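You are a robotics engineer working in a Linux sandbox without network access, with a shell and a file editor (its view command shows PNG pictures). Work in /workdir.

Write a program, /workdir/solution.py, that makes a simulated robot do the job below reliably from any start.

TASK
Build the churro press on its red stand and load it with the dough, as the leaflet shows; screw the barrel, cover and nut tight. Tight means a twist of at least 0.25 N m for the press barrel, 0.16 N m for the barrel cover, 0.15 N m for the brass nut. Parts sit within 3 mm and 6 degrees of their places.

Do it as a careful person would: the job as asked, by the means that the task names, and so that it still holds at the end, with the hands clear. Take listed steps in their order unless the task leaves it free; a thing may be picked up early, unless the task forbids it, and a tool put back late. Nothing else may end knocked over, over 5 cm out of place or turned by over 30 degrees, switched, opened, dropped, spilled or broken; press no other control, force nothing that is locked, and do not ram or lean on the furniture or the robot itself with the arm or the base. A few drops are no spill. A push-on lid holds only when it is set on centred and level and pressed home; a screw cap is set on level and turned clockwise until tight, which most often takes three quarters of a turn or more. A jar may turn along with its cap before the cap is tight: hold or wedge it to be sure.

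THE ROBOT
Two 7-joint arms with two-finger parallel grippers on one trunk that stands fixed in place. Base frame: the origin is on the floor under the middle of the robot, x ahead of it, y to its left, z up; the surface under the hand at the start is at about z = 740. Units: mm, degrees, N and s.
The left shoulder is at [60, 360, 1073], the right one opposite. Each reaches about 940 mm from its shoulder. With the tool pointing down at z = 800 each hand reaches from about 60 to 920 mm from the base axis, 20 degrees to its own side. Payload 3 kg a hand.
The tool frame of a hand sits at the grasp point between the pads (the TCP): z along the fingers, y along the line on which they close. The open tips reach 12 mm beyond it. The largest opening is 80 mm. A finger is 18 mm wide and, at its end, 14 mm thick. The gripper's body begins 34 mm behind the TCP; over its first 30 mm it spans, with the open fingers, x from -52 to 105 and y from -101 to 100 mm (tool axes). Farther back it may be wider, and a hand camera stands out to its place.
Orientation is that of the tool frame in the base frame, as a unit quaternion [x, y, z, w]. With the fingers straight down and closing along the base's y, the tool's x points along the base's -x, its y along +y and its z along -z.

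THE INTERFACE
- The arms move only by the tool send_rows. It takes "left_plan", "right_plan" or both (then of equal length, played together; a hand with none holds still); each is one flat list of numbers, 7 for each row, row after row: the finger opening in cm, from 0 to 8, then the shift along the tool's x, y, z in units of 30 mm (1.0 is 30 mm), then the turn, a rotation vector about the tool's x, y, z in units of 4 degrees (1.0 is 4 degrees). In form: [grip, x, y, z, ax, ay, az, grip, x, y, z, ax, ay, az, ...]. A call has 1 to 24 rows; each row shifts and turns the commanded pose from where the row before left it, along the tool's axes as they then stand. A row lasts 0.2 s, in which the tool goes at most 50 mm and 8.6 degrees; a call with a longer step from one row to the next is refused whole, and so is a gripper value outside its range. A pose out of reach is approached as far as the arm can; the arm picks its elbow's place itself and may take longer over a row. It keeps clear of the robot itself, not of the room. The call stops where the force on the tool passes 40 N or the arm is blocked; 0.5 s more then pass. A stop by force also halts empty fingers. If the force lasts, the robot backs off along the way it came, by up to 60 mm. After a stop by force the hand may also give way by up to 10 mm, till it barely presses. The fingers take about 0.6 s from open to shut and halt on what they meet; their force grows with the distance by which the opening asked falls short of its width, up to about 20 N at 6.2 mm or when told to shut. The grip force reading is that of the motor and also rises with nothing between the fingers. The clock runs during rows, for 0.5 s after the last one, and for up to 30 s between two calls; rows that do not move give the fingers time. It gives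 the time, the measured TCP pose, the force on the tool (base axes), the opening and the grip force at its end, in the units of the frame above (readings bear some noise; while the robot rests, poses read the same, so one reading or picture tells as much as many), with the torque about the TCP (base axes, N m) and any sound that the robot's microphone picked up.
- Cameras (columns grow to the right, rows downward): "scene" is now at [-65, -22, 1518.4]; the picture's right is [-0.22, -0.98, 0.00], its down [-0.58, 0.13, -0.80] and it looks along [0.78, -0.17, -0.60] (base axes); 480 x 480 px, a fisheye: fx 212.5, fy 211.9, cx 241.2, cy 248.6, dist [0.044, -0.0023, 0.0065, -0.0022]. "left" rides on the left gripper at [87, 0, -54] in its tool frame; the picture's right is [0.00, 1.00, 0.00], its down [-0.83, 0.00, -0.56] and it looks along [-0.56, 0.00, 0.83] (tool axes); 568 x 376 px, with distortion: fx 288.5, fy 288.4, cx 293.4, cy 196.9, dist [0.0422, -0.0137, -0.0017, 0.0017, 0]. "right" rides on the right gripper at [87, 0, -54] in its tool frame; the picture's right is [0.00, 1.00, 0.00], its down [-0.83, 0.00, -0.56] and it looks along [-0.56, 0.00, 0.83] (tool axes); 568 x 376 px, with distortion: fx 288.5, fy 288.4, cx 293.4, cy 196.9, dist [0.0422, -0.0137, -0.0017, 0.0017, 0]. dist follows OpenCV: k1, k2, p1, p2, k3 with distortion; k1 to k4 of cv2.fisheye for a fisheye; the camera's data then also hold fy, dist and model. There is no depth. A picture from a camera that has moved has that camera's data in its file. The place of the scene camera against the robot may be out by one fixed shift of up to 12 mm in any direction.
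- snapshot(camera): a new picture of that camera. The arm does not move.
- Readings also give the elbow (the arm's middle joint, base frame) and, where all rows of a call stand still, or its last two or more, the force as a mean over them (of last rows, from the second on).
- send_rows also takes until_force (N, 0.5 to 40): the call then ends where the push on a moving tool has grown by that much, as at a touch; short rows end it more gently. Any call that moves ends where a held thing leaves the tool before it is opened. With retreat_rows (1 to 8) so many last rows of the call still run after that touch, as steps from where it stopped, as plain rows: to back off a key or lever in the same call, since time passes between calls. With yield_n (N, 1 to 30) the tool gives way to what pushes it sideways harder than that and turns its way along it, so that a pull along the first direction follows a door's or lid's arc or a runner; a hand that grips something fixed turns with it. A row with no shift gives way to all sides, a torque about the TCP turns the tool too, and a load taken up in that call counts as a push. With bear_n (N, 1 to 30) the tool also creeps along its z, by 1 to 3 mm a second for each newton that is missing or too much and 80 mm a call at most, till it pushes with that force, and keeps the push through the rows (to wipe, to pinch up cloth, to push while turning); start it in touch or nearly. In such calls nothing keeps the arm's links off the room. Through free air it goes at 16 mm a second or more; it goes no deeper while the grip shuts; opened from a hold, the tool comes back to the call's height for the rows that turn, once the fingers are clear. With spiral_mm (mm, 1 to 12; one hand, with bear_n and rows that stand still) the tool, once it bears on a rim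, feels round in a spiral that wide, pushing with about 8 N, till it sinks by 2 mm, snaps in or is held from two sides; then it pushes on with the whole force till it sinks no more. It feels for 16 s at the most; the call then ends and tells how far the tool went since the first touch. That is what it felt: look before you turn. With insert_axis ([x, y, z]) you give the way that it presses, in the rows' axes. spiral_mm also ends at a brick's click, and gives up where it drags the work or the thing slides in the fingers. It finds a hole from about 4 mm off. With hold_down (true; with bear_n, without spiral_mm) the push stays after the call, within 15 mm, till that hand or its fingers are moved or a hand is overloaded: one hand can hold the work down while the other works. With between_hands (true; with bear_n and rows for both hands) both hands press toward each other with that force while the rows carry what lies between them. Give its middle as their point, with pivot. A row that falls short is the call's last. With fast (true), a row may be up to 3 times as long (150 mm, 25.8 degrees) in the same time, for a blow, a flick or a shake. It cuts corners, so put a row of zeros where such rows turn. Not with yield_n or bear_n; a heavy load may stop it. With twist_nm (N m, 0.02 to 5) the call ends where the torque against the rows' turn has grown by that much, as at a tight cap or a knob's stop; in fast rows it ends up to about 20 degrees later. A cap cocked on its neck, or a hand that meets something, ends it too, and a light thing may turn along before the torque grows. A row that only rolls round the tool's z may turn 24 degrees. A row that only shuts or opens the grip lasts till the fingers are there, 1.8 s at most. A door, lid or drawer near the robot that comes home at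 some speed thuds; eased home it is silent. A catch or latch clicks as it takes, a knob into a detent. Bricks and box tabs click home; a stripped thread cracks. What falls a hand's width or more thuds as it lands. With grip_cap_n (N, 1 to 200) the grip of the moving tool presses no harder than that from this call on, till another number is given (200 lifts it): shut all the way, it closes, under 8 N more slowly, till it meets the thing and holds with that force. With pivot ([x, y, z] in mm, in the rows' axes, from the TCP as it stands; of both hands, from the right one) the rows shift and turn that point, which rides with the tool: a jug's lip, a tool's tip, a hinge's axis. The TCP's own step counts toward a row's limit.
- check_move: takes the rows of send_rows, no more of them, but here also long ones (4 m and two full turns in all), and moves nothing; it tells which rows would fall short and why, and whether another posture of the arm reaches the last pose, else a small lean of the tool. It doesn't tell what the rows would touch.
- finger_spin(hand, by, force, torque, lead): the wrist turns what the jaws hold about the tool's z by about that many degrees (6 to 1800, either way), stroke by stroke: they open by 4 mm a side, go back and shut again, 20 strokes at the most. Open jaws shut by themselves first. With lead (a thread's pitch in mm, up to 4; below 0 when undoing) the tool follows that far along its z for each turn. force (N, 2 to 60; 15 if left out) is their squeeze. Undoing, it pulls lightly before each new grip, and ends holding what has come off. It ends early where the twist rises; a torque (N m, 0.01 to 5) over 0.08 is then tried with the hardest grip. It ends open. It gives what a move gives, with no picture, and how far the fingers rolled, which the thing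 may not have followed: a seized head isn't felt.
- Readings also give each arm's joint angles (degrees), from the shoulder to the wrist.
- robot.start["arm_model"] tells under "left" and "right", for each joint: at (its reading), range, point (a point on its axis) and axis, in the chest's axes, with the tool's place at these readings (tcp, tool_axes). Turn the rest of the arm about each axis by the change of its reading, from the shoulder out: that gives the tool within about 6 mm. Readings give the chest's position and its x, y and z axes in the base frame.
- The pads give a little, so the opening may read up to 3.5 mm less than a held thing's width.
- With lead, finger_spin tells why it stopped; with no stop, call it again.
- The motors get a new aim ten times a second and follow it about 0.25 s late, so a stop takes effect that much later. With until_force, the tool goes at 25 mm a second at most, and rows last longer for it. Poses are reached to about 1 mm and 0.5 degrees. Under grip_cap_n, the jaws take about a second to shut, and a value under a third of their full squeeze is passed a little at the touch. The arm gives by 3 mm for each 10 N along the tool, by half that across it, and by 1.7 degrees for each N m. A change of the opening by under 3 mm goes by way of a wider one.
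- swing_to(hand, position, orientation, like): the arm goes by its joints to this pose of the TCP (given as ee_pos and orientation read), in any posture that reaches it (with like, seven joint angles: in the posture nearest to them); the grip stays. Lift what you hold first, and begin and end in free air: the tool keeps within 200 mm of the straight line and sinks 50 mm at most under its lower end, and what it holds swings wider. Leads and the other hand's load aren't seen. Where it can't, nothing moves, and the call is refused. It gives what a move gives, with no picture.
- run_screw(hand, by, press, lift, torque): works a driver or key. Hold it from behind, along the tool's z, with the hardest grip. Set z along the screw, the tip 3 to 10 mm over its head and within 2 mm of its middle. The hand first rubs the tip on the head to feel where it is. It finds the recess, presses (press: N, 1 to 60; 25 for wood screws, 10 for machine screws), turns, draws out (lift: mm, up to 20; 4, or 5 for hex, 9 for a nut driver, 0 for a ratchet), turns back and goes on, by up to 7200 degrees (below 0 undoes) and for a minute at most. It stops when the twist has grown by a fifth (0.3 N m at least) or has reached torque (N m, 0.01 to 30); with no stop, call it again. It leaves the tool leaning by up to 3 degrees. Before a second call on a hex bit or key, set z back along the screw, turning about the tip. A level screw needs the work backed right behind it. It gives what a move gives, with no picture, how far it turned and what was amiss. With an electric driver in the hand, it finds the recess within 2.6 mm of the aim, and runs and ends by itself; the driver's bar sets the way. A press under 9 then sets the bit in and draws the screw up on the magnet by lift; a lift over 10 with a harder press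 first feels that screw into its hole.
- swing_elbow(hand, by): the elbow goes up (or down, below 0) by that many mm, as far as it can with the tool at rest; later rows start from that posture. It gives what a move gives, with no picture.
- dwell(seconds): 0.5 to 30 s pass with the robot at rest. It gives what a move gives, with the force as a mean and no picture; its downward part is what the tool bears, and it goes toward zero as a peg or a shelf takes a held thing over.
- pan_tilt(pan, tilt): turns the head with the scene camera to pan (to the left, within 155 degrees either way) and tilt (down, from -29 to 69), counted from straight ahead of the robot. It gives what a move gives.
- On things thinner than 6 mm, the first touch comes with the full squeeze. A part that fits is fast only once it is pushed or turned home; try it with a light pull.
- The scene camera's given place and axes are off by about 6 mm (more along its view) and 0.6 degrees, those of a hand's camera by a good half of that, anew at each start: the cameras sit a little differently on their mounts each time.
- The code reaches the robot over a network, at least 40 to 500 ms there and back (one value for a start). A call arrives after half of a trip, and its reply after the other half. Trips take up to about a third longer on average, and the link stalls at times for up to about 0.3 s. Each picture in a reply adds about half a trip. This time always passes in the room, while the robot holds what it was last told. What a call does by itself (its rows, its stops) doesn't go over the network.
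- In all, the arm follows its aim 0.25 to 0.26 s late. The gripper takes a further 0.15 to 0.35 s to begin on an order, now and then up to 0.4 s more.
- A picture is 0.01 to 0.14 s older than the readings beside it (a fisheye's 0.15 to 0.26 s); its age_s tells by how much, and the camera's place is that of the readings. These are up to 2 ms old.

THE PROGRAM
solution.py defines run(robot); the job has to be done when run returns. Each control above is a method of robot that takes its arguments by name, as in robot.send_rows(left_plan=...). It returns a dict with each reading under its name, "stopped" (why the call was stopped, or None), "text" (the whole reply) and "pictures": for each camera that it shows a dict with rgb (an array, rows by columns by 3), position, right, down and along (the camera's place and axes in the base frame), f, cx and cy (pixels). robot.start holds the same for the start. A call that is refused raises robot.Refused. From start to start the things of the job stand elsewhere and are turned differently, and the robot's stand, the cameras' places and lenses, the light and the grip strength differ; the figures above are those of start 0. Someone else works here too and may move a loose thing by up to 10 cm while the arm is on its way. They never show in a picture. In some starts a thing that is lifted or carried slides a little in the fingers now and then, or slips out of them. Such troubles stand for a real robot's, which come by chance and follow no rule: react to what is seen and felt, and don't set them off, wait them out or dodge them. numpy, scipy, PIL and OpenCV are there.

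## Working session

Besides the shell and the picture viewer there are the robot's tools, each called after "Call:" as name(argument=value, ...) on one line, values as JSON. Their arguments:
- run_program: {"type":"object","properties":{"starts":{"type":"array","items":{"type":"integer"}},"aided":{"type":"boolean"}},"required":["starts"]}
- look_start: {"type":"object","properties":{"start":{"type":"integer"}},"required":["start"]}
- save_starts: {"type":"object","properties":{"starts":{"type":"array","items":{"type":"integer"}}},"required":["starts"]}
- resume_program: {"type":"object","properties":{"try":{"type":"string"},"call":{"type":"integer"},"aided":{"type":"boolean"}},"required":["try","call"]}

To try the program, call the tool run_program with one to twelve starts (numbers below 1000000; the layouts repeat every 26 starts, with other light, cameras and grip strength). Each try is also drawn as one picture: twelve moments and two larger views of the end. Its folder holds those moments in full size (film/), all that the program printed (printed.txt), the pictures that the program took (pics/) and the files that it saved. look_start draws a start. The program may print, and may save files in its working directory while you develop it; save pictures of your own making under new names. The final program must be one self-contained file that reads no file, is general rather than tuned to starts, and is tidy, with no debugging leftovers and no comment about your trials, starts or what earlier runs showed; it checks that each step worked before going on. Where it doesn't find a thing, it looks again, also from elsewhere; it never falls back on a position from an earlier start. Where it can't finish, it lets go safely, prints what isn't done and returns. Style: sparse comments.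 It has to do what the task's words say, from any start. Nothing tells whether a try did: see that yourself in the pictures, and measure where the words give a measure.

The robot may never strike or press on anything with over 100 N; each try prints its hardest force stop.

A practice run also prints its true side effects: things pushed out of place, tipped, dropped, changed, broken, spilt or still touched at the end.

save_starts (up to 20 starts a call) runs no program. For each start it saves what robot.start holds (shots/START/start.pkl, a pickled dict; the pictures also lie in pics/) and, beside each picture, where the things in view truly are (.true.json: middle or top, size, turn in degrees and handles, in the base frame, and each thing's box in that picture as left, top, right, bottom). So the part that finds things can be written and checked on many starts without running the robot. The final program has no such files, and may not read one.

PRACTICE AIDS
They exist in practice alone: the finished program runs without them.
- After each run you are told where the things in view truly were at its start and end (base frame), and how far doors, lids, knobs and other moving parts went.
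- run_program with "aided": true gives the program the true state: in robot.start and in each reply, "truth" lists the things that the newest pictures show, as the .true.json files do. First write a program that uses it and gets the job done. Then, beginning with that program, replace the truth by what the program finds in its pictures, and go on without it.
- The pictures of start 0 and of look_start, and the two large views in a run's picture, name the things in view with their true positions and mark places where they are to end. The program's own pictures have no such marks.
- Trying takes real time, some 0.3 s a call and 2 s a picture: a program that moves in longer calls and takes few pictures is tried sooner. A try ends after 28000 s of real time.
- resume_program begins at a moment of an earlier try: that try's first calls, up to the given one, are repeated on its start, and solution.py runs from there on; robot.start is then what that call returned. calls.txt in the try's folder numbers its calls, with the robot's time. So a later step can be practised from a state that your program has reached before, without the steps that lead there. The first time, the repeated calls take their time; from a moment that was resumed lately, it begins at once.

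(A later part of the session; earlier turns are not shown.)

View /workdir/runs/024_start5/film.png

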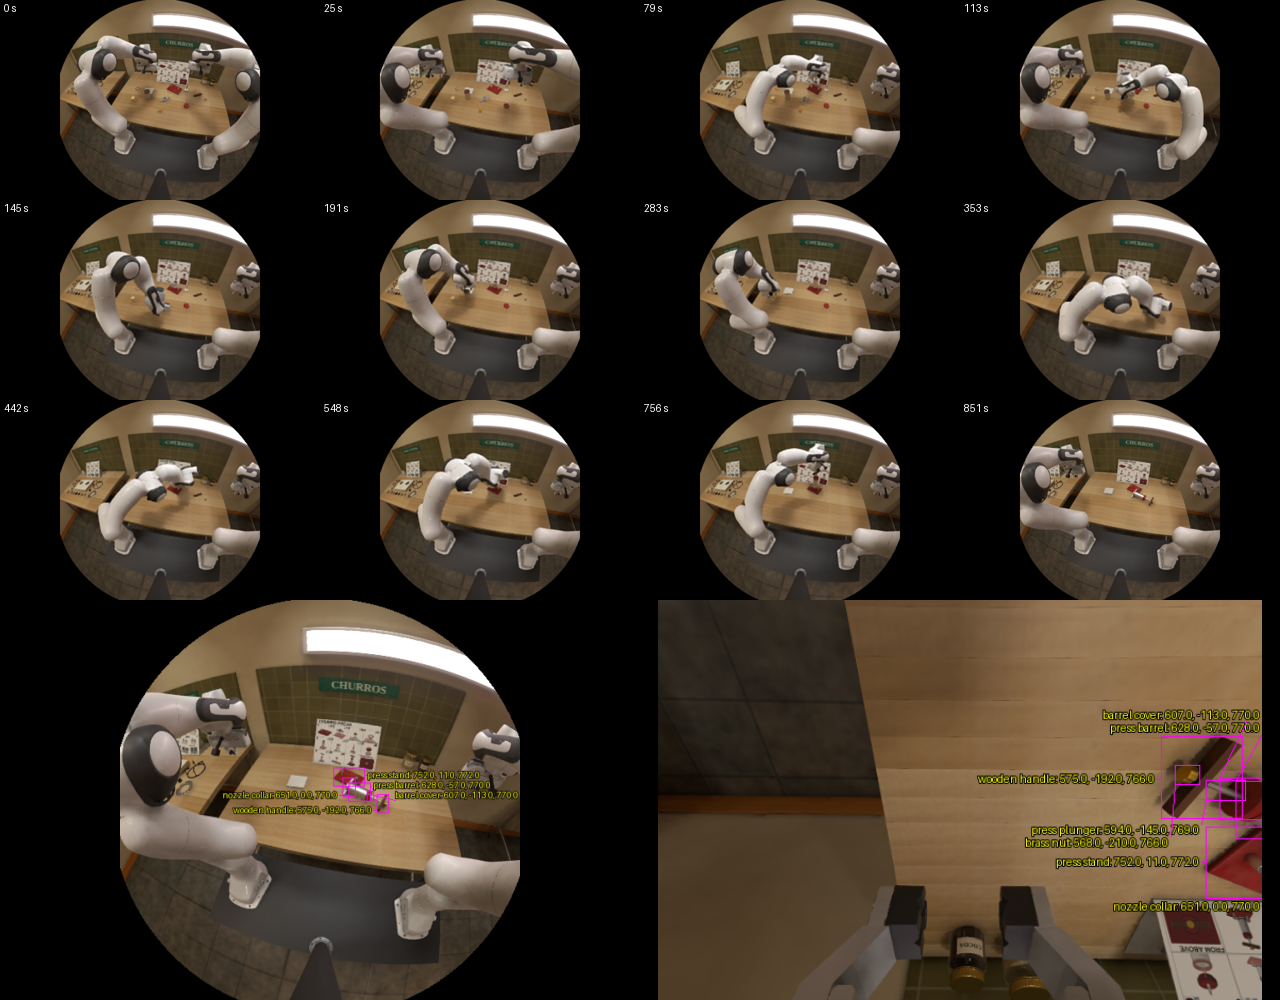

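```bash
cd /workdir && wc -l src/*.py && cat src/a_base.py src/b_shapes.py
```

```text
  101 src/a_base.py
  210 src/b_shapes.py
  462 src/c_vision.py
  243 src/d_motion.py
  340 src/e_plan.py
  414 src/f_task.py
 1770 total
"""Builds the churro press on its stand, following the ten steps of the leaflet."""
from collections import namedtuple
from functools import cache, cached_property
from itertools import product

import cv2
import numpy as np
from scipy import ndimage
from scipy.spatial import cKDTree
from scipy.spatial.transform import Rotation

TABLE = 740.0
UP = np.array([0.0, 0.0, 1.0])


class Trouble(Exception):
    """A step did not go as planned."""


def vec(*values):
    return np.hstack(values).astype(float)


def norm(v):
    return np.linalg.norm(v, axis=-1)


def unit(v):
    return v / (norm(v)[..., None] + 1e-12)


def wrap(angle, period=360.0):
    return (angle + period / 2) % period - period / 2


def turn(rotvec):
    return Rotation.from_rotvec(rotvec, degrees=True).as_matrix()


def rotvec(matrix):
    return Rotation.from_matrix(matrix).as_rotvec(degrees=True)


def about_z(angle):
    c, s = np.cos(np.radians(angle)), np.sin(np.radians(angle))
    return np.array([[c, -s, 0], [s, c, 0], [0, 0, 1]])


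def about_y(angle):
    c, s = np.cos(np.radians(angle)), np.sin(np.radians(angle))
    return np.array([[c, 0, s], [0, 1, 0], [-s, 0, c]])


def bearing(v):
    return float(np.degrees(np.arctan2(v[1], v[0])))


class Frame(namedtuple('Frame', 'pos rot')):
    def points(self, local):
        return local @ self.rot.T + self.pos

    def local(self, points):
        return (points - self.pos) @ self.rot

    def then(self, other):
        return Frame(self.points(other.pos), self.rot @ other.rot)

    def inverse(self):
        return Frame(-self.pos @ self.rot, self.rot.T)

    @property
    def yaw(self):
        return bearing(self.rot[:, 0])

    @property
    def lean(self):
        return float(np.degrees(np.arccos(np.clip(self.rot[2, 2], -1, 1))))


class Pose(namedtuple('Pose', 'pos yaw tilt', defaults=[0.0])):
    """A tool pose whose fingers close level. Yaw is not wrapped; a positive tilt raises the camera."""

    @property
    def frame(self):
        return Frame(self.pos, about_z(self.yaw) @ about_y(self.tilt + 180))

    def at(self, z):
        return self._replace(pos=vec(self.pos[:2], z))

    def shifted(self, shift):
        return self._replace(pos=self.pos + shift)

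    def raised(self, dz):
        return self.at(self.pos[2] + dz)

    def near(self, other, shift, angle):
        return norm(self.pos - other.pos) < shift and np.hypot(self.yaw - other.yaw, self.tilt - other.tilt) < angle

    def towards(self, other, t):
        return Pose(*(a + (b - a) * t for a, b in zip(self, other)))



# ---------------------------------------------------------------- the shapes of things

RED, ORANGE, BRASS, GREY, BROWN, CREAM, SHINY, HAND, NOTHING = range(9)


def segment(a, b, step):
    count = max(1, int(round(norm(b - a) / step)))
    return a + (np.arange(count)[:, None] + 0.5) / count * (b - a), np.tile((b - a) / norm(b - a), (count, 1))


def stacked(rows):
    return tuple(np.concatenate(column) for column in zip(*rows))


class Solid(namedtuple('Solid', 'colour middle half round bore bevel')):
    """An upright box, cylinder or tube with rounded edges."""

    def distance(self, points):
        q = np.abs(points - self.middle)
        if self.round:
            radial = norm(q[..., :2])
            across = np.maximum(radial - self.half[0], self.bore - radial) if self.bore else radial - self.half[0]
            q = np.stack([across, q[..., 2] - self.half[2]], -1)
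        else:
            q = q - self.half
        return norm(np.maximum(q, 0)) + np.minimum(q.max(-1), 0)

    def entry(self, eye, rays):
        """Where each ray from the eye first meets the solid, as a multiple of the ray."""
        eye = eye - self.middle
        rays = np.where(np.abs(rays) < 1e-9, 1e-9, rays).T
        ends = (-self.half - eye)[:, None] / rays, (self.half - eye)[:, None] / rays
        first, last = np.minimum(*ends).max(0), np.maximum(*ends).min(0)
        if self.round:
            flat = rays[0] ** 2 + rays[1] ** 2
            nearest = -(eye[:2] @ rays[:2]) / flat
            miss = eye[:2] @ eye[:2] / flat - nearest ** 2
            outer, inner = (np.sqrt(np.maximum(r ** 2 / flat - miss, 0)) for r in (self.half[0], self.bore))
            first, last = np.maximum(first, nearest - outer), np.minimum(last, nearest + outer)
            first = np.where(np.abs(first - nearest) < inner, nearest + inner, first)
        return np.where((first < last) & (last > 0), first, np.inf)

    @property
    def corners(self):
        return self.half * [[1, 1, 0], [-1, 1, 0], [-1, -1, 0], [1, -1, 0]]

    def outline(self, step, radius=None):
        """Points round the cross-section, and the directions along it."""
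        if not self.round:
            return stacked(segment(a, b, step) for a, b in zip(self.corners, np.roll(self.corners, -1, 0)))
        radius = radius or self.half[0]
        angle = np.linspace(0, 2 * np.pi, max(8, int(2 * np.pi * radius / step)), endpoint=False)
        cos, sin = np.cos(angle), np.sin(angle)
        return radius * np.c_[cos, sin, 0 * cos], np.c_[-sin, cos, 0 * cos]

    def rims(self, step):
        """Points on the level edges, the directions along them, and the corners that rounding takes off."""
        loops = [(*self.outline(step), 1)] + ([(*self.outline(step, self.bore), 0)] if self.bore else [])
        return stacked((points + self.middle + self.half * UP * end, along,
                        outer * self.bevel * (np.cross(along, UP) + UP * end))
                       for points, along, outer in loops for end in (1, -1))

    def flanks(self, eye, step):
        feet, bevel = self.corners, self.bevel
        if self.round:
            toward = (eye - self.middle) * [1, 1, 0]
            reach = max(norm(toward), self.half[0])
            spread = np.degrees(np.arccos(self.half[0] / reach))
            feet, bevel = [about_z(side * spread) @ toward * self.half[0] / reach for side in (1, -1)], 0
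        points, along = segment(self.middle - self.half * UP, self.middle + self.half * UP, step)
        return stacked((points + foot, along, 0 * points + bevel * np.sign(foot)) for foot in feet)

    def skin(self, step):
        rise = self.half * UP
        wall = self.outline(step)[0] + segment(-rise, rise, step)[0][:, None]
        if self.round:
            radii = segment(vec(self.bore, 0, 0), self.half * [1, 0, 0], step)[0][:, 0]
            face = np.vstack([self.outline(step, radius)[0] for radius in radii])
        else:
            x, y = (segment(-self.half * axis, self.half * axis, step)[0] for axis in np.eye(3)[:2])
            face = (x + y[:, None]).reshape(-1, 3)
        return np.vstack([wall.reshape(-1, 3), face + rise, face - rise]) + self.middle


def tube(colour, width, low, high, bore=0.0, x=0.0, bevel=0.5):
    return Solid(colour, vec(x, 0, (low + high) / 2), vec(width, width, high - low) / 2, True, bore / 2, bevel)


def block(colour, *ranges, bevel=0.5):
    return Solid(colour, np.mean(ranges, 1), np.abs(np.diff(ranges)[:, 0]) / 2, False, 0.0, bevel)


class Shape:
    """Solids that make up one thing. Its frame lies in the middle of its underside; `period` is the
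    turn after which it looks the same, 0 for a round thing."""

    def __init__(self, name, solids, period=0):
        self.name, self.solids, self.period = name, solids, period
        self.colour = min(s.colour for s in solids)
        self.height = max(s.middle[2] + s.half[2] for s in solids)
        self.radius = max(norm(s.middle[:2]) + (s.half[0] if s.round else norm(s.half[:2])) for s in solids)
        self.size = np.hypot(self.radius, self.height / 2)
        self.step = float(np.clip(self.size / 16, 2, 12))

    @cached_property
    def rims(self):
        return stacked(s.rims(self.step) for s in self.solids)

    @cached_property
    def skin(self):
        skin = np.vstack([s.skin(self.step * 1.6) for s in self.solids])
        return skin[self.distance(skin) > -0.1]

    @cached_property
    def cloud(self):
        return np.vstack([self.skin, self.rims[0][::2]])

    def distance(self, points):
        return np.min([s.distance(points) for s in self.solids], 0)


Thread = namedtuple('Thread', 'pitch twist speed')  # mm a turn, N m aimed for, degrees a row


class Part(Shape):
    """A thing to mount. It is gripped with the fingertips `tips` above its underside, is set on
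    `seat` above the table, and then drops or is screwed down by `sink`."""

    def __init__(self, name, solids, tips, seat, sink=0.0, period=0, thread=None):
        super().__init__(name, solids, period)
        self.tips, self.seat, self.sink, self.thread = tips, seat, sink, thread


class Body(namedtuple('Body', 'shape frame')):
    @property
    def middle(self):
        return self.frame.points(UP * self.shape.height / 2)

    @property
    def cloud(self):
        return self.frame.points(self.shape.cloud)

    def moved(self, motion):
        return Body(self.shape, motion.then(self.frame))

    def distance(self, points):
        return self.shape.distance(self.frame.local(points))

    def edges(self, eye):
        flanks = [s.flanks(self.frame.local(eye), self.shape.step) for s in self.shape.solids]
        points, along, corners = stacked([self.shape.rims] + flanks)
        return self.frame.points(points), along @ self.frame.rot.T, corners @ self.frame.rot.T


def cast(bodies, eye, rays):
    """For each ray, how far it gets, the body that it meets and the colour there."""
    depth, owner, colour = np.full(len(rays), np.inf), np.full(len(rays), -1), np.full(len(rays), NOTHING)
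    units = rays / norm(rays)[:, None]
    for number, body in enumerate(bodies):
        offset = body.middle - eye
        near = np.flatnonzero(offset @ offset - (units @ offset) ** 2 < body.shape.size ** 2)
        for solid in body.shape.solids if len(near) else []:
            entry = solid.entry(body.frame.local(eye), rays[near] @ body.frame.rot)
            first = entry < depth[near]
            depth[near[first]], owner[near[first]], colour[near[first]] = entry[first], number, solid.colour
    return depth, owner, colour


STAND = Shape('stand', [block(RED, (-80, 80), (-60, 60), (0, 16), bevel=3)] + [
    tube(SHINY, *size, x=x) for x in (-50, 50) for size in ((18, 16, 46), (8, 46, 63))], 180)
COLLAR = Part('nozzle collar', [
    block(GREY, (-62, -28), (-11, 11), (0, 12)), block(GREY, (28, 62), (-11, 11), (0, 12)),
    tube(GREY, 60, 0, 12, 46), tube(GREY, 47.5, 1, 26, 37.5), tube(GREY, 40, 0, 22, 24),
    tube(SHINY, 9.6, 11.9, 12.1, x=-50, bevel=0), tube(SHINY, 9.6, 11.9, 12.1, x=50, bevel=0)],
    tips=13.5, seat=46, period=180)
NOZZLE = Part('star nozzle', [tube(BRASS, 36, 0, 14, bevel=1)], tips=5.5, seat=68)
RING = Part('sealing ring', [tube(ORANGE, 59, 0, 6, 49.5)], tips=1.5, seat=58)
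BARREL = Part('press barrel', [tube(SHINY, 58, 0, 107, 50), tube(RED, 62, 107, 114, 51)],
              tips=77, seat=70, sink=6, thread=Thread(2.0, 0.39, 7.5))
DOUGH = Part('dough', [tube(CREAM, 43, 0, 58, bevel=4)], tips=45, seat=135, sink=53)
PLUNGER = Part('plunger', [tube(GREY, 47, 0, 12), tube(SHINY, 10, 12, 107), tube(SHINY, 8.5, 107, 120),
                           tube(SHINY, 6, 120, 135.5)], tips=104, seat=140)
COVER = Part('barrel cover', [tube(SHINY, 47, 0, 8, 11.5), tube(RED, 60, 8, 24, 11.5, bevel=1.5)],
             tips=10, seat=175, sink=6, thread=Thread(2.0, 0.29, 7.5))
HANDLE = Part('handle', [block(BROWN, (-60, 60), (-12, 12), (0, 14), bevel=1),
                         block(BROWN, (-4.3, 4.3), (-4.3, 4.3), (13.9, 14.1), bevel=0)],
              tips=2, seat=248, period=180)
NUT = Part('brass nut', [tube(BRASS, 14, 0, 4), tube(BRASS, 25.2, 4, 18, bevel=1)],
           tips=3.5, seat=267.8, sink=5.8, thread=Thread(1.0, 0.27, 18))
STEPS = [COLLAR, NOZZLE, RING, BARREL, DOUGH, PLUNGER, COVER, HANDLE, NUT]

BOARD = Shape('dough board', [block(GREY, (-55, 55), (-50, 50), (0, 12))], 180)
LEAFLET = Shape('leaflet', [block(GREY, (0, 130), (-220, 220), (0, 300))], 360)
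BACK_SHELF = Shape('back of the counter', [block(GREY, (945, 1000), (-720, 720), (TABLE, TABLE + 135))])
LEAFLET_FOOT = Shape('leaflet', [block(GREY, (0, 40), (-210, 210), (0, 1)),
                                 block(SHINY, (40, 60), (-230, 230), (0, 1))], 360)


@cache
def fingers(opening):
    ranges = [((-9.5, 9.5), (-1, 15), (2, 12)), ((-9.5, 9.5), (-2, 19), (-10, 2)),
              ((-10, 10), (0, 29), (-22, -10)), ((-11, 11), (2, 40), (-34, -22))]
    return [block(HAND, x, side * (opening / 2 + np.array(y)), z) for x, y, z in ranges for side in (1, -1)]


PALM = [block(HAND, (-21, 21), (-104, 104), (-52, -34)), block(HAND, (-33, 33), (-104, 104), (-150, -52)),
        block(HAND, (-53, -30), (-20, 20), (-85, -44)), block(HAND, (30, 80), (-18, 18), (-102, -70)),
        block(HAND, (76, 113), (-24, 24), (-86, -48)), tube(HAND, 100, -270, -105)]
```

```bash
cd /workdir && cat src/c_vision.py
```

```text
# ---------------------------------------------------------------- seeing

def ramp(value, low, high):
    return np.clip((value - low) / (high - low), 0, 1)


def sample(image, pixels):
    pixels = pixels.astype(np.float32)
    return cv2.remap(image, pixels[..., 0], pixels[..., 1], cv2.INTER_LINEAR, borderMode=cv2.BORDER_REPLICATE)


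def twist(pivot, motion):
    """The rigid motion by three shifts and three turns along the axes of the pivot frame."""
    return pivot.then(Frame(motion[:3], turn(motion[3:]))).then(pivot.inverse())


class Camera:
    """What has been learnt about a hand camera: the table's colour in it, and how it sits on its mount."""

    def __init__(self):
        self.table = None
        self.error = np.zeros(6)


class View:
    def __init__(self, camera, picture, tool, opening):
        self.camera, self.tool = camera, tool
        axes = np.array([picture[key] for key in ('right', 'down', 'along')], float).T
        self.nominal = Frame(np.array(picture['position'], float), Rotation.from_matrix(axes).as_matrix())
        self.focal, self.centre = vec(picture['f'], picture['fy']), vec(picture['cx'], picture['cy'])
        self.dist = np.array(picture['dist'], float)
        self.hand = Body(Shape('hand', fingers(opening)), tool)
        self.rgb = cv2.GaussianBlur(np.float32(picture['rgb']), (0, 0), 0.7)
        self.limits = np.array(self.rgb.shape[1::-1]) - 1
        if camera.table is None:
            camera.table = np.median(self.tones()[40:260, 150:420], (0, 1))

    def tones(self):
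        red, green, blue = np.log(self.rgb + 6).transpose(2, 0, 1)
        return np.dstack([red - green, green - blue, (red + green) / 2])

    @cached_property
    def tints(self):
        """For each colour, how much every pixel looks like it, judged against the table."""
        red, warm, light = (self.tones() - self.camera.table).transpose(2, 0, 1)
        yellow = warm - 1.3 * red
        wood = light[(np.abs(red) < 0.06) & (np.abs(yellow) < 0.06)]
        light = light - (np.median(wood) if len(wood) > 10000 else 0)
        return {RED: ramp(-yellow, 0.25, 0.75) * ramp(red - warm, 0.25, 0.5),
                ORANGE: ramp(red, 0.08, 0.4) * ramp(warm, -0.15, -0.03) * ramp(light, -1.2, -0.8),
                BRASS: ramp(yellow, 0.15, 0.5),
                GREY: ramp(-red, 0.03, 0.13) * ramp(-warm, 0.05, 0.2),
                BROWN: np.maximum(ramp(-yellow, 0.03, 0.17), ramp(-light, 1.0, 1.4))
                * ramp(-red, -0.62, -0.45) * ramp(-light, 0.1, 0.35),
                CREAM: ramp(cv2.GaussianBlur(yellow, (0, 0), 0.8), 0.03, 0.1) * ramp(-yellow, -0.35, -0.25)}

    @cached_property
    def clear(self):
        """1 where the fingers are not in the way."""
        mask = np.ones(self.rgb.shape[:2], np.float32)
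        for solid in self.hand.shape.solids:
            corners = np.vstack([solid.middle + solid.corners + end * solid.half * UP for end in (1, -1)])
            cv2.fillConvexPoly(mask, cv2.convexHull(np.int32(self.project(self.tool.points(corners)))), 0)
        return cv2.erode(mask, np.ones((9, 9)))

    @property
    def eye(self):
        return self.nominal.then(Frame(self.camera.error[:3], turn(self.camera.error[3:])))

    def project(self, points):
        local = self.eye.local(points)
        x, y = np.moveaxis(local[..., :2] / np.maximum(local[..., 2:], 1), -1, 0)
        k1, k2, p1, p2, k3 = self.dist
        r2 = np.minimum(x * x + y * y, 2.0)
        gain = 1 + r2 * (k1 + r2 * (k2 + r2 * k3)) + 2 * (p1 * y + p2 * x).clip(-0.02, 0.02)
        return np.stack([x * gain + p2 * r2, y * gain + p1 * r2], -1) * self.focal + self.centre

    def shows(self, pixels, margin=3):
        return ((pixels > margin) & (pixels < self.limits - margin)).all(-1)

    def contour(self, bodies, others):
        """The visible edge points of the bodies, their normals in the picture, and the colours
        on both sides. Where only one side is on the bodies, the normal points off them."""
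        eye = self.eye.pos
        points, along, corners = stacked(body.edges(eye) for body in bodies)
        across = np.cross(points - eye, along)
        keep = self.shows(self.project(points)) & (norm(across) > 0.3 * norm(points - eye))
        points, along, corners, across = points[keep], along[keep], corners[keep], unit(across[keep])
        rays = points - eye
        aside = across * np.maximum(0.5, norm(rays) / 500)[:, None]
        casts = cast([*bodies, *others, self.hand], eye, np.vstack([rays - aside, rays + aside]))
        depth, owner, colour = (values.reshape(2, -1) for values in casts)
        own = (owner >= 0) & (owner < len(bodies))
        gap = (1 - depth) * norm(rays)
        keep = (gap.min(0) < 1) & (own | (gap < 0)).all(0) & (own & (np.abs(gap) < 12)).any(0)
        keep &= (colour != HAND).all(0)
        flip = np.where(own[0] == own[1], colour[0] > colour[1], own[1])
        across[flip], colour[:, flip] = -across[flip], colour[::-1, flip]
        proud = (corners * across).sum(1)
        points = points - across * (np.sign(proud) * np.maximum(np.abs(proud) - norm(corners) / 2 ** 0.5, 0))[:, None]
        points, along, across, colour = points[keep], along[keep], across[keep], colour[:, keep]
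        pixels = self.project(points)
        normals = (self.project(points + 0.1 * along) - pixels) @ [[0, 1], [-1, 0]]
        normals *= np.sign((normals * (self.project(points + 0.1 * across) - pixels)).sum(1))[:, None]
        return Contour(points, pixels, unit(normals), *colour)

    def colour_steps(self, contour, reach):
        """For edges between two colours, how strongly the colour falls off at offsets along the normal."""
        offsets = np.arange(-reach - 2, reach + 2.1, 0.5)
        steps = np.zeros((len(contour.points), len(offsets) - 8))
        for colour, tint in self.tints.items():
            rows = (contour.inner == colour) & (contour.outer != colour)
            if rows.any():
                profile = sample(tint, contour.pixels[rows, None] + contour.normals[rows, None] * offsets[:, None])
                steps[rows] = (profile[:, :-8] - profile[:, 8:] + profile[:, 2:-6] - profile[:, 6:-2]) / 2
        return offsets[4:-4], steps

    def light_steps(self, contour, reach):
        offsets = np.arange(-reach - 1, reach + 1.1, 0.5)
        profile = sample(self.rgb, contour.pixels[:, None] + contour.normals[:, None] * offsets[:, None])
        change = norm(profile[:, :-4] - profile[:, 4:]) / (norm(profile.mean(1))[:, None] + 30)
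        return offsets[2:-2], change * 4

    def edge_offsets(self, contour, reach, fine):
        """How far each edge lies from where it should be, in pixels, and how far that can be trusted."""
        offsets, steps = (self.light_steps if fine else self.colour_steps)(contour, reach + 0.5)
        before, middle, after = steps[:, :-2], steps[:, 1:-1], steps[:, 2:]
        peaks = np.where((middle >= before) & (middle > after), middle, 0)
        best = np.arange(len(steps)), (peaks * (1 - 0.6 * np.abs(offsets[1:-1]) / reach)).argmax(1)
        bend = np.minimum(before[best] + after[best] - 2 * middle[best], -1e-6)
        return offsets[1:-1][best[1]] + (before[best] - after[best]) / bend / 4, ramp(peaks[best], 0.15, 0.6)

    def slopes(self, contour, pivot):
        """How each edge moves along its normal as the points are shifted and turned in the pivot frame."""
        moved = self.project(contour.points + 0.1 * pivot.rot.T[:, None])
        shift = ((moved - contour.pixels) * contour.normals).sum(-1).T / 0.1
        return np.hstack([shift, np.radians(np.cross(pivot.local(contour.points), shift))])

    def evidence(self, body, others):
        """The sums and counts of outline points that show an edge, and of skin points with the right colour."""
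        contour = self.contour([body], others)
        outline = (contour.inner < SHINY) & (contour.inner != contour.outer)
        edges = self.colour_steps(contour, 1.5)[1].max(1)[outline] if outline.any() else []
        points = body.frame.points(body.shape.skin)
        pixels, rays = self.project(points), points - self.eye.pos
        depth, owner, colour = cast([body, *others, self.hand], self.eye.pos, rays)
        seen = self.shows(pixels) & (owner == 0) & ((1 - depth) * norm(rays) < 0.5)
        skin = [sample(tint, pixels[None, seen & (colour == key)])[0] for key, tint in self.tints.items()
                if (seen & (colour == key)).any()]
        skin = np.concatenate(skin) if skin else []
        return vec(np.sum(ramp(np.array(edges), 0.1, 0.5)), len(edges), np.sum(ramp(np.array(skin), 0.1, 0.6)), len(skin))


Contour = namedtuple('Contour', 'points pixels normals inner outer')
ROUGH = (14, 9, 6, 4)
FINE = (3, 2.5, 2, 2)
CLOSE = (5, 3, 2, 2)
ON_TABLE = vec(50, 50, 0.01, 0.01, 0.01, 50)


def measure(view, bodies, others, reach, fine):
    contour = view.contour(bodies, others)
    if not len(contour.points):
        return contour, np.zeros(0), np.zeros(0)
    return contour, *view.edge_offsets(contour, reach, fine)


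def robust_step(slopes, offsets, trust, scale, drift, leeway):
    """A least-squares step that discounts stray edges and is held back by the leeway."""
    step = np.zeros(len(drift))
    for widen in (3, 2, 1.4, 1):
        weights = trust / (1 + ((offsets - slopes @ step) / (scale * widen)) ** 2) ** 2 / 4
        step = np.linalg.solve(slopes.T * weights @ slopes + np.diag(leeway ** -2.0),
                               slopes.T @ (weights * offsets) - drift / leeway ** 2)
    return step


def fit(bodies, views, others, leeway, rough=ROUGH, fine=FINE, pivot=None):
    """The rigid motion that lays the bodies' edges on those in the pictures."""
    pivot = pivot or Frame(bodies[0].middle, np.eye(3))
    drift, motion = np.zeros(6), Frame(np.zeros(3), np.eye(3))
    for reach, sharp in [(r, False) for r in rough] + [(r, True) for r in fine]:
        here = Frame(motion.points(pivot.pos), pivot.rot)
        rows = []
        for view in views:
            contour, offsets, trust = measure(view, [b.moved(motion) for b in bodies], others, reach, sharp)
            rows.append((view.slopes(contour, here), offsets, trust))
        step = robust_step(*stacked(rows), reach / 2.5, drift, leeway)
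        drift, motion = drift + step, twist(here, step).then(motion)
    return motion


def likeness(body, views, others):
    """How well the pictures bear the body out, from 0 to 1."""
    edges, outline, matches, skin = sum(view.evidence(body, others) for view in views)
    return edges / (outline + 8) * np.sqrt(matches / (skin + 3))


def crispness(body, view, others):
    """The share of the body's edges on which the picture has an edge, whatever its colours."""
    trust = measure(view, [body], others, 1.5, True)[2]
    return trust.sum() / (len(trust) + 8)


def calibrate(bodies, views):
    """Finds how the cameras sit on their mounts from bodies that they saw from several sides."""
    cameras = list({id(view.camera): view.camera for view in views}.values())
    leeway = vec(*[[3, 3, 4, 0.5, 0.5, 0.5]] * len(cameras), *[ON_TABLE] * len(bodies))
    for reach, sharp in [(6, False), (4, False), (3, True), (2, True), (2, True)]:
        rows = []
        for number, body in enumerate(bodies):
            for view in views:
                contour, offsets, trust = measure(view, [body], [b for b in bodies if b is not body], reach, sharp)
                slopes = np.zeros((len(offsets), len(cameras) + len(bodies), 6))
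                slopes[:, cameras.index(view.camera)] = -view.slopes(contour, view.eye)
                slopes[:, len(cameras) + number] = view.slopes(contour, Frame(body.middle, np.eye(3)))
                rows.append((slopes.reshape(len(offsets), len(leeway)), offsets, trust))
        drift = vec(*[camera.error for camera in cameras], np.zeros(6 * len(bodies)))
        steps = robust_step(*stacked(rows), reach / 2.5, drift, leeway).reshape(-1, 6)
        for camera, step in zip(cameras, steps):
            camera.error = camera.error + step
        bodies = [b.moved(twist(Frame(b.middle, np.eye(3)), step)) for b, step in zip(bodies, steps[len(cameras):])]
    return bodies


# ---------------------------------------------------------------- finding things

CELL = 3.0
WORKTOP = np.array([[270.0, -720], [1010, 720]])
LOOSE = vec(50, 50, 8, 12, 12, 50)


def resting(shape, rot, spot, floor=TABLE):
    """The shape turned by rot, with its middle over the spot and its lowest point on the floor."""
    middle = rot @ UP * shape.height / 2
    return Body(shape, Frame(vec(spot[:2] - middle[:2], floor - (shape.cloud @ rot[2]).min()), rot))


def overhead(views, colour, height, area):
    """The share of the pictures that show the colour at each cell of a level plane."""
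    axes = [np.arange(low, high, CELL) for low, high in area.T]
    points = np.stack(np.meshgrid(*axes, [height], indexing='ij'), -1)[:, :, 0]
    total = weight = 0
    for view in views:
        pixels = view.project(points)
        clear = view.shows(pixels) * sample(view.clear, pixels)
        total, weight = total + clear * sample(view.tints[colour], pixels), weight + clear
    return points, np.float32(total / (weight + 0.3))


def stencil(body):
    """The coloured top of a body over the origin as a filter, and the height of that top."""
    half = int(body.shape.size / CELL) + 6
    cells = np.moveaxis(np.mgrid[-half:half + 1, -half:half + 1, :1], 0, -1).reshape(-1, 3) * CELL
    eye = UP * 1e5
    depth, _, colour = cast([body], eye, cells + UP * TABLE - eye)
    inside = (colour == body.shape.colour).reshape(2 * half + 1, -1)
    around = ndimage.binary_dilation(inside, iterations=5) & (colour == NOTHING).reshape(inside.shape)
    height = np.median(eye[2] + depth[inside.ravel()] * (TABLE - eye[2]))
    return np.float32(inside / inside.sum() - 0.7 * around / around.sum()), height


def proposals(shape, rot, views, area, count, yaws=None):
    """The places where the colours in the pictures best suit the shape lying as rot says."""
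    if yaws is None:
        yaws = range(0, 180 if shape.period else 360, 12) if shape.period or abs(rot[2, 2]) < 0.9 else [0]
    kernel, height = stencil(resting(shape, rot, np.zeros(2)))
    points, plan = overhead(views, shape.colour, height, area)
    centre = (len(kernel) // 2,) * 2
    scores = np.array([cv2.filter2D(plan, -1, cv2.warpAffine(kernel, cv2.getRotationMatrix2D(centre, yaw, 1), kernel.shape),
                                    borderType=cv2.BORDER_CONSTANT) for yaw in yaws])
    best = scores.max(0)
    peaks = np.argwhere((best == ndimage.maximum_filter(best, 9)) & (best > 0.06))
    peaks = sorted(map(tuple, peaks), key=lambda cell: -best[cell])[:count]
    return [(best[i, j], resting(shape, about_z(yaws[scores[:, i, j].argmax()]) @ rot, points[i, j])) for i, j in peaks]


def neighbours(body, others, gap=0.0):
    return [other for other in others if other.shape is not body.shape
            and norm(other.middle - body.middle) < other.shape.size + body.shape.size + gap]


def overlaps(body, others, depth, share=0.12):
    """Whether the body and one of the others reach into each other that deep or that widely."""
    gaps = [a.distance(b.cloud) for other in neighbours(body, others) for a, b in ((body, other), (other, body))]
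    return any(gap.min() < -depth or (gap < -1.5).mean() > share for gap in gaps)


def supported(body, others):
    """The body set down on the table, or on the board or stand where it is over one."""
    floor = TABLE
    for other in others:
        if other.shape in (BOARD, STAND) and body.shape.size < other.shape.size:
            plate = other.shape.solids[0]
            if plate.distance(vec(other.frame.local(body.middle)[:2], plate.middle[2])) < 0:
                floor = TABLE + 2 * plate.half[2]
    return resting(body.shape, body.frame.rot, body.middle, floor)


def refined(body, views, others, leeway=ON_TABLE, **options):
    return body.moved(fit([body], views, others, leeway, **options))


def tempered(motion, body, share):
    """The body's motion, cut down to that share where it is small enough to be an error of sight."""
    shift = motion.points(body.middle) - body.middle
    if norm(shift) > 2.5 or abs(motion.yaw) > 3:
        return motion
    return twist(Frame(body.middle, np.eye(3)), share * vec(shift, rotvec(motion.rot)))


def settled(body, views, others):
    """The body refitted: flat on its support, unless it leans on a neighbour."""
    flat = refined(body, views, others)
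    if len(views) < 2 or not overlaps(flat, others, 1.5):
        return flat
    free = refined(flat, views, others, LOOSE, rough=(9, 6, 4))
    plausible = free.cloud[:, 2].min() > TABLE - 3 and not overlaps(free, others, 4)
    return free if plausible and likeness(free, views, others) > likeness(flat, views, others) + 0.08 else flat


def search(shape, rots, views, others, area=WORKTOP):
    """The body of that shape which the pictures bear out best, and how well they do."""
    found = [(0.0, 0.0, None)]
    for rot in rots:
        candidates = [(score, supported(body, others)) for score, body in proposals(shape, rot, views, area, 15)]
        candidates = [(score, body) for score, body in candidates if not overlaps(body, others, 10, 0.2)]
        for score, body in candidates[:3]:
            seen = [view for view in views if view.shows(view.project(body.middle), -20)]
            if seen and score > 0.5 * candidates[0][0]:
                body = supported(refined(body, seen, others, rough=(12, 8, 5), fine=(3, 2)), others)
                match = likeness(body, seen, others) * (not overlaps(body, others, 8))
                found.append((match * (0.5 + score), match, body))
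    return max(found, key=lambda entry: entry[0])[:0:-1]


def find_leaflet(views):
    area = np.array([[700.0, -600], [1100, 600]])
    feet = proposals(LEAFLET_FOOT, np.eye(3), views, area, 1, range(-20, 21, 2))
    return [Body(LEAFLET, Frame(foot.frame.pos, foot.frame.rot @ about_y(27))) for _, foot in feet]


class Scene:
    """Where everything is believed to be. The stand and the parts mounted on it move as one."""
    BY_SIZE = [STAND, BOARD, BARREL, COLLAR, COVER, HANDLE, PLUNGER, RING, DOUGH, NOZZLE, NUT]

    def __init__(self):
        self.bodies = {}
        self.mounted = []

    def others(self, *shapes):
        return [body for shape, body in self.bodies.items() if shape not in shapes]

    @property
    def missing(self):
        return [shape for shape in self.BY_SIZE if shape not in self.bodies]

    @property
    def loose(self):
        return [part for part in STEPS if part in self.bodies and part not in self.mounted]

    @property
    def top(self):
        return max(self.bodies[shape].frame.pos[2] + shape.height for shape in [STAND, *self.mounted])

    def on_axis(self, height):
        return vec(self.bodies[COLLAR if self.mounted else STAND].frame.pos[:2], TABLE + height)

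    def seated(self, part):
        return Body(part, Frame(self.on_axis(part.seat - part.sink), self.bodies[STAND].frame.rot))

    def move(self, shapes, motion):
        for shape in shapes:
            self.bodies[shape] = self.bodies[shape].moved(motion)

    def find(self, shape, views, area=WORKTOP, least=0.42):
        carried = self.mounted if shape is STAND else []
        others = self.others(shape, *carried)
        rots = [np.eye(3)] + {DOUGH: [about_y(90)], BARREL: [about_y(90)], PLUNGER: [about_y(99)]}.get(shape, [])
        body, match = search(shape, rots, views, others, area)
        if match < least:
            return False
        if carried:
            self.move(carried, body.frame.then(self.bodies[STAND].frame.inverse()))
        self.bodies[shape] = body
        return True

    def find_all(self, views):
        if LEAFLET not in self.bodies:
            self.bodies.update({LEAFLET: body for body in find_leaflet(views)})
        for shape in self.missing:
            self.find(shape, views)

    def calibrate(self, views):
        shapes = [shape for shape in self.bodies if shape is not LEAFLET]
        self.bodies.update(zip(shapes, calibrate([self.bodies[shape] for shape in shapes], views)))
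        for part in self.loose:
            self.bodies[part] = settled(self.bodies[part], views, self.others(part))

    def find_nearby(self, shape, view):
        area = self.bodies[shape].middle[:2] + [[-170 - shape.size], [170 + shape.size]]
        return self.find(shape, [view], np.clip(area, *WORKTOP), 0.5)

    def track(self, part, view):
        """Refits a loose part from close by, and tells whether it was found."""
        body, others = self.bodies[part], self.others(part)
        motions = [fit([body], [view], others, ON_TABLE, *reaches) for reaches in (((), CLOSE), ((20, 12, 7, 4), FINE))]
        scores = np.array([(likeness(body.moved(motion), [view], others), crispness(body.moved(motion), view, others))
                           for motion in motions])
        best = scores.sum(1).argmax()
        if scores[best, 0] > 0.4 or part is COLLAR and scores[best, 1] > 0.55:
            self.move([part], tempered(motions[best], body, 0.5))
            return True
        return self.find_nearby(part, view)

    def track_press(self, view):
        """Follows the press if it has shifted, and tells whether the picture agrees with where it is."""
        press = [STAND, *self.mounted]
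        stand = self.bodies[STAND]
        if view.evidence(stand, self.others(STAND))[1] < 25:
            return True
        motion = fit([self.bodies[shape] for shape in press[:2]], [view], self.others(*press[:2]), ON_TABLE)
        if likeness(stand.moved(motion), [view], self.others(STAND)) < 0.3:
            return self.find_nearby(STAND, view)
        self.move(press, tempered(motion, stand, 0.3))
        return True

    def notice_changes(self, view, *ignored):
        """Looks for the loose parts that should show in the picture and do not."""
        for part in self.loose:
            _, _, matches, skin = view.evidence(self.bodies[part], self.others(part))
            if part not in ignored and skin > 25 and matches < 0.2 * skin:
                self.find_nearby(part, view)

    def handle_on_press(self, view):
        """The mounted handle, turned as the picture shows it."""
        others, spot = self.others(HANDLE), self.on_axis(HANDLE.seat)
        trials = [Body(HANDLE, Frame(spot, about_z(yaw))) for yaw in range(0, 180, 6)]
        shares = [matches / (skin + 10) for _, _, matches, skin in (view.evidence(body, others) for body in trials)]
        return refined(trials[int(np.argmax(shares))], [view], others, vec(1.5, 1.5, 0.3, 0.01, 0.01, 20))

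    def confirm(self, part, view):
        """Tells whether the picture shows the part in its place, and enters it where it shows."""
        place, others = self.seated(part), self.others(part)
        if part is COLLAR:
            body = refined(place, [view], others, rough=(), fine=CLOSE)
            shown = crispness(body, view, others) > 0.45
        else:
            body = self.handle_on_press(view) if part is HANDLE else refined(place, [view], others, rough=(12, 8, 5))
            shown = likeness(body, [view], others) > 0.3
        if part is NOZZLE:
            body = refined(body, [view], others, vec(5, 5, 1.5, 8, 8, 0.01), rough=(6, 4))
        if not shown or norm(body.middle - place.middle) > 3.5 or body.frame.lean > 3:
            self.bodies[part] = body if shown else self.bodies[part]
            return False
        if part is COLLAR:
            middle = np.mean([b.frame.pos[:2] for b in (place, body, self.bodies[part])], 0)
            place = Body(part, Frame(vec(middle, place.frame.pos[2]), place.frame.rot))
        self.bodies[part] = Body(part, Frame(place.frame.pos, body.frame.rot)) if part is HANDLE else place
        return True
```

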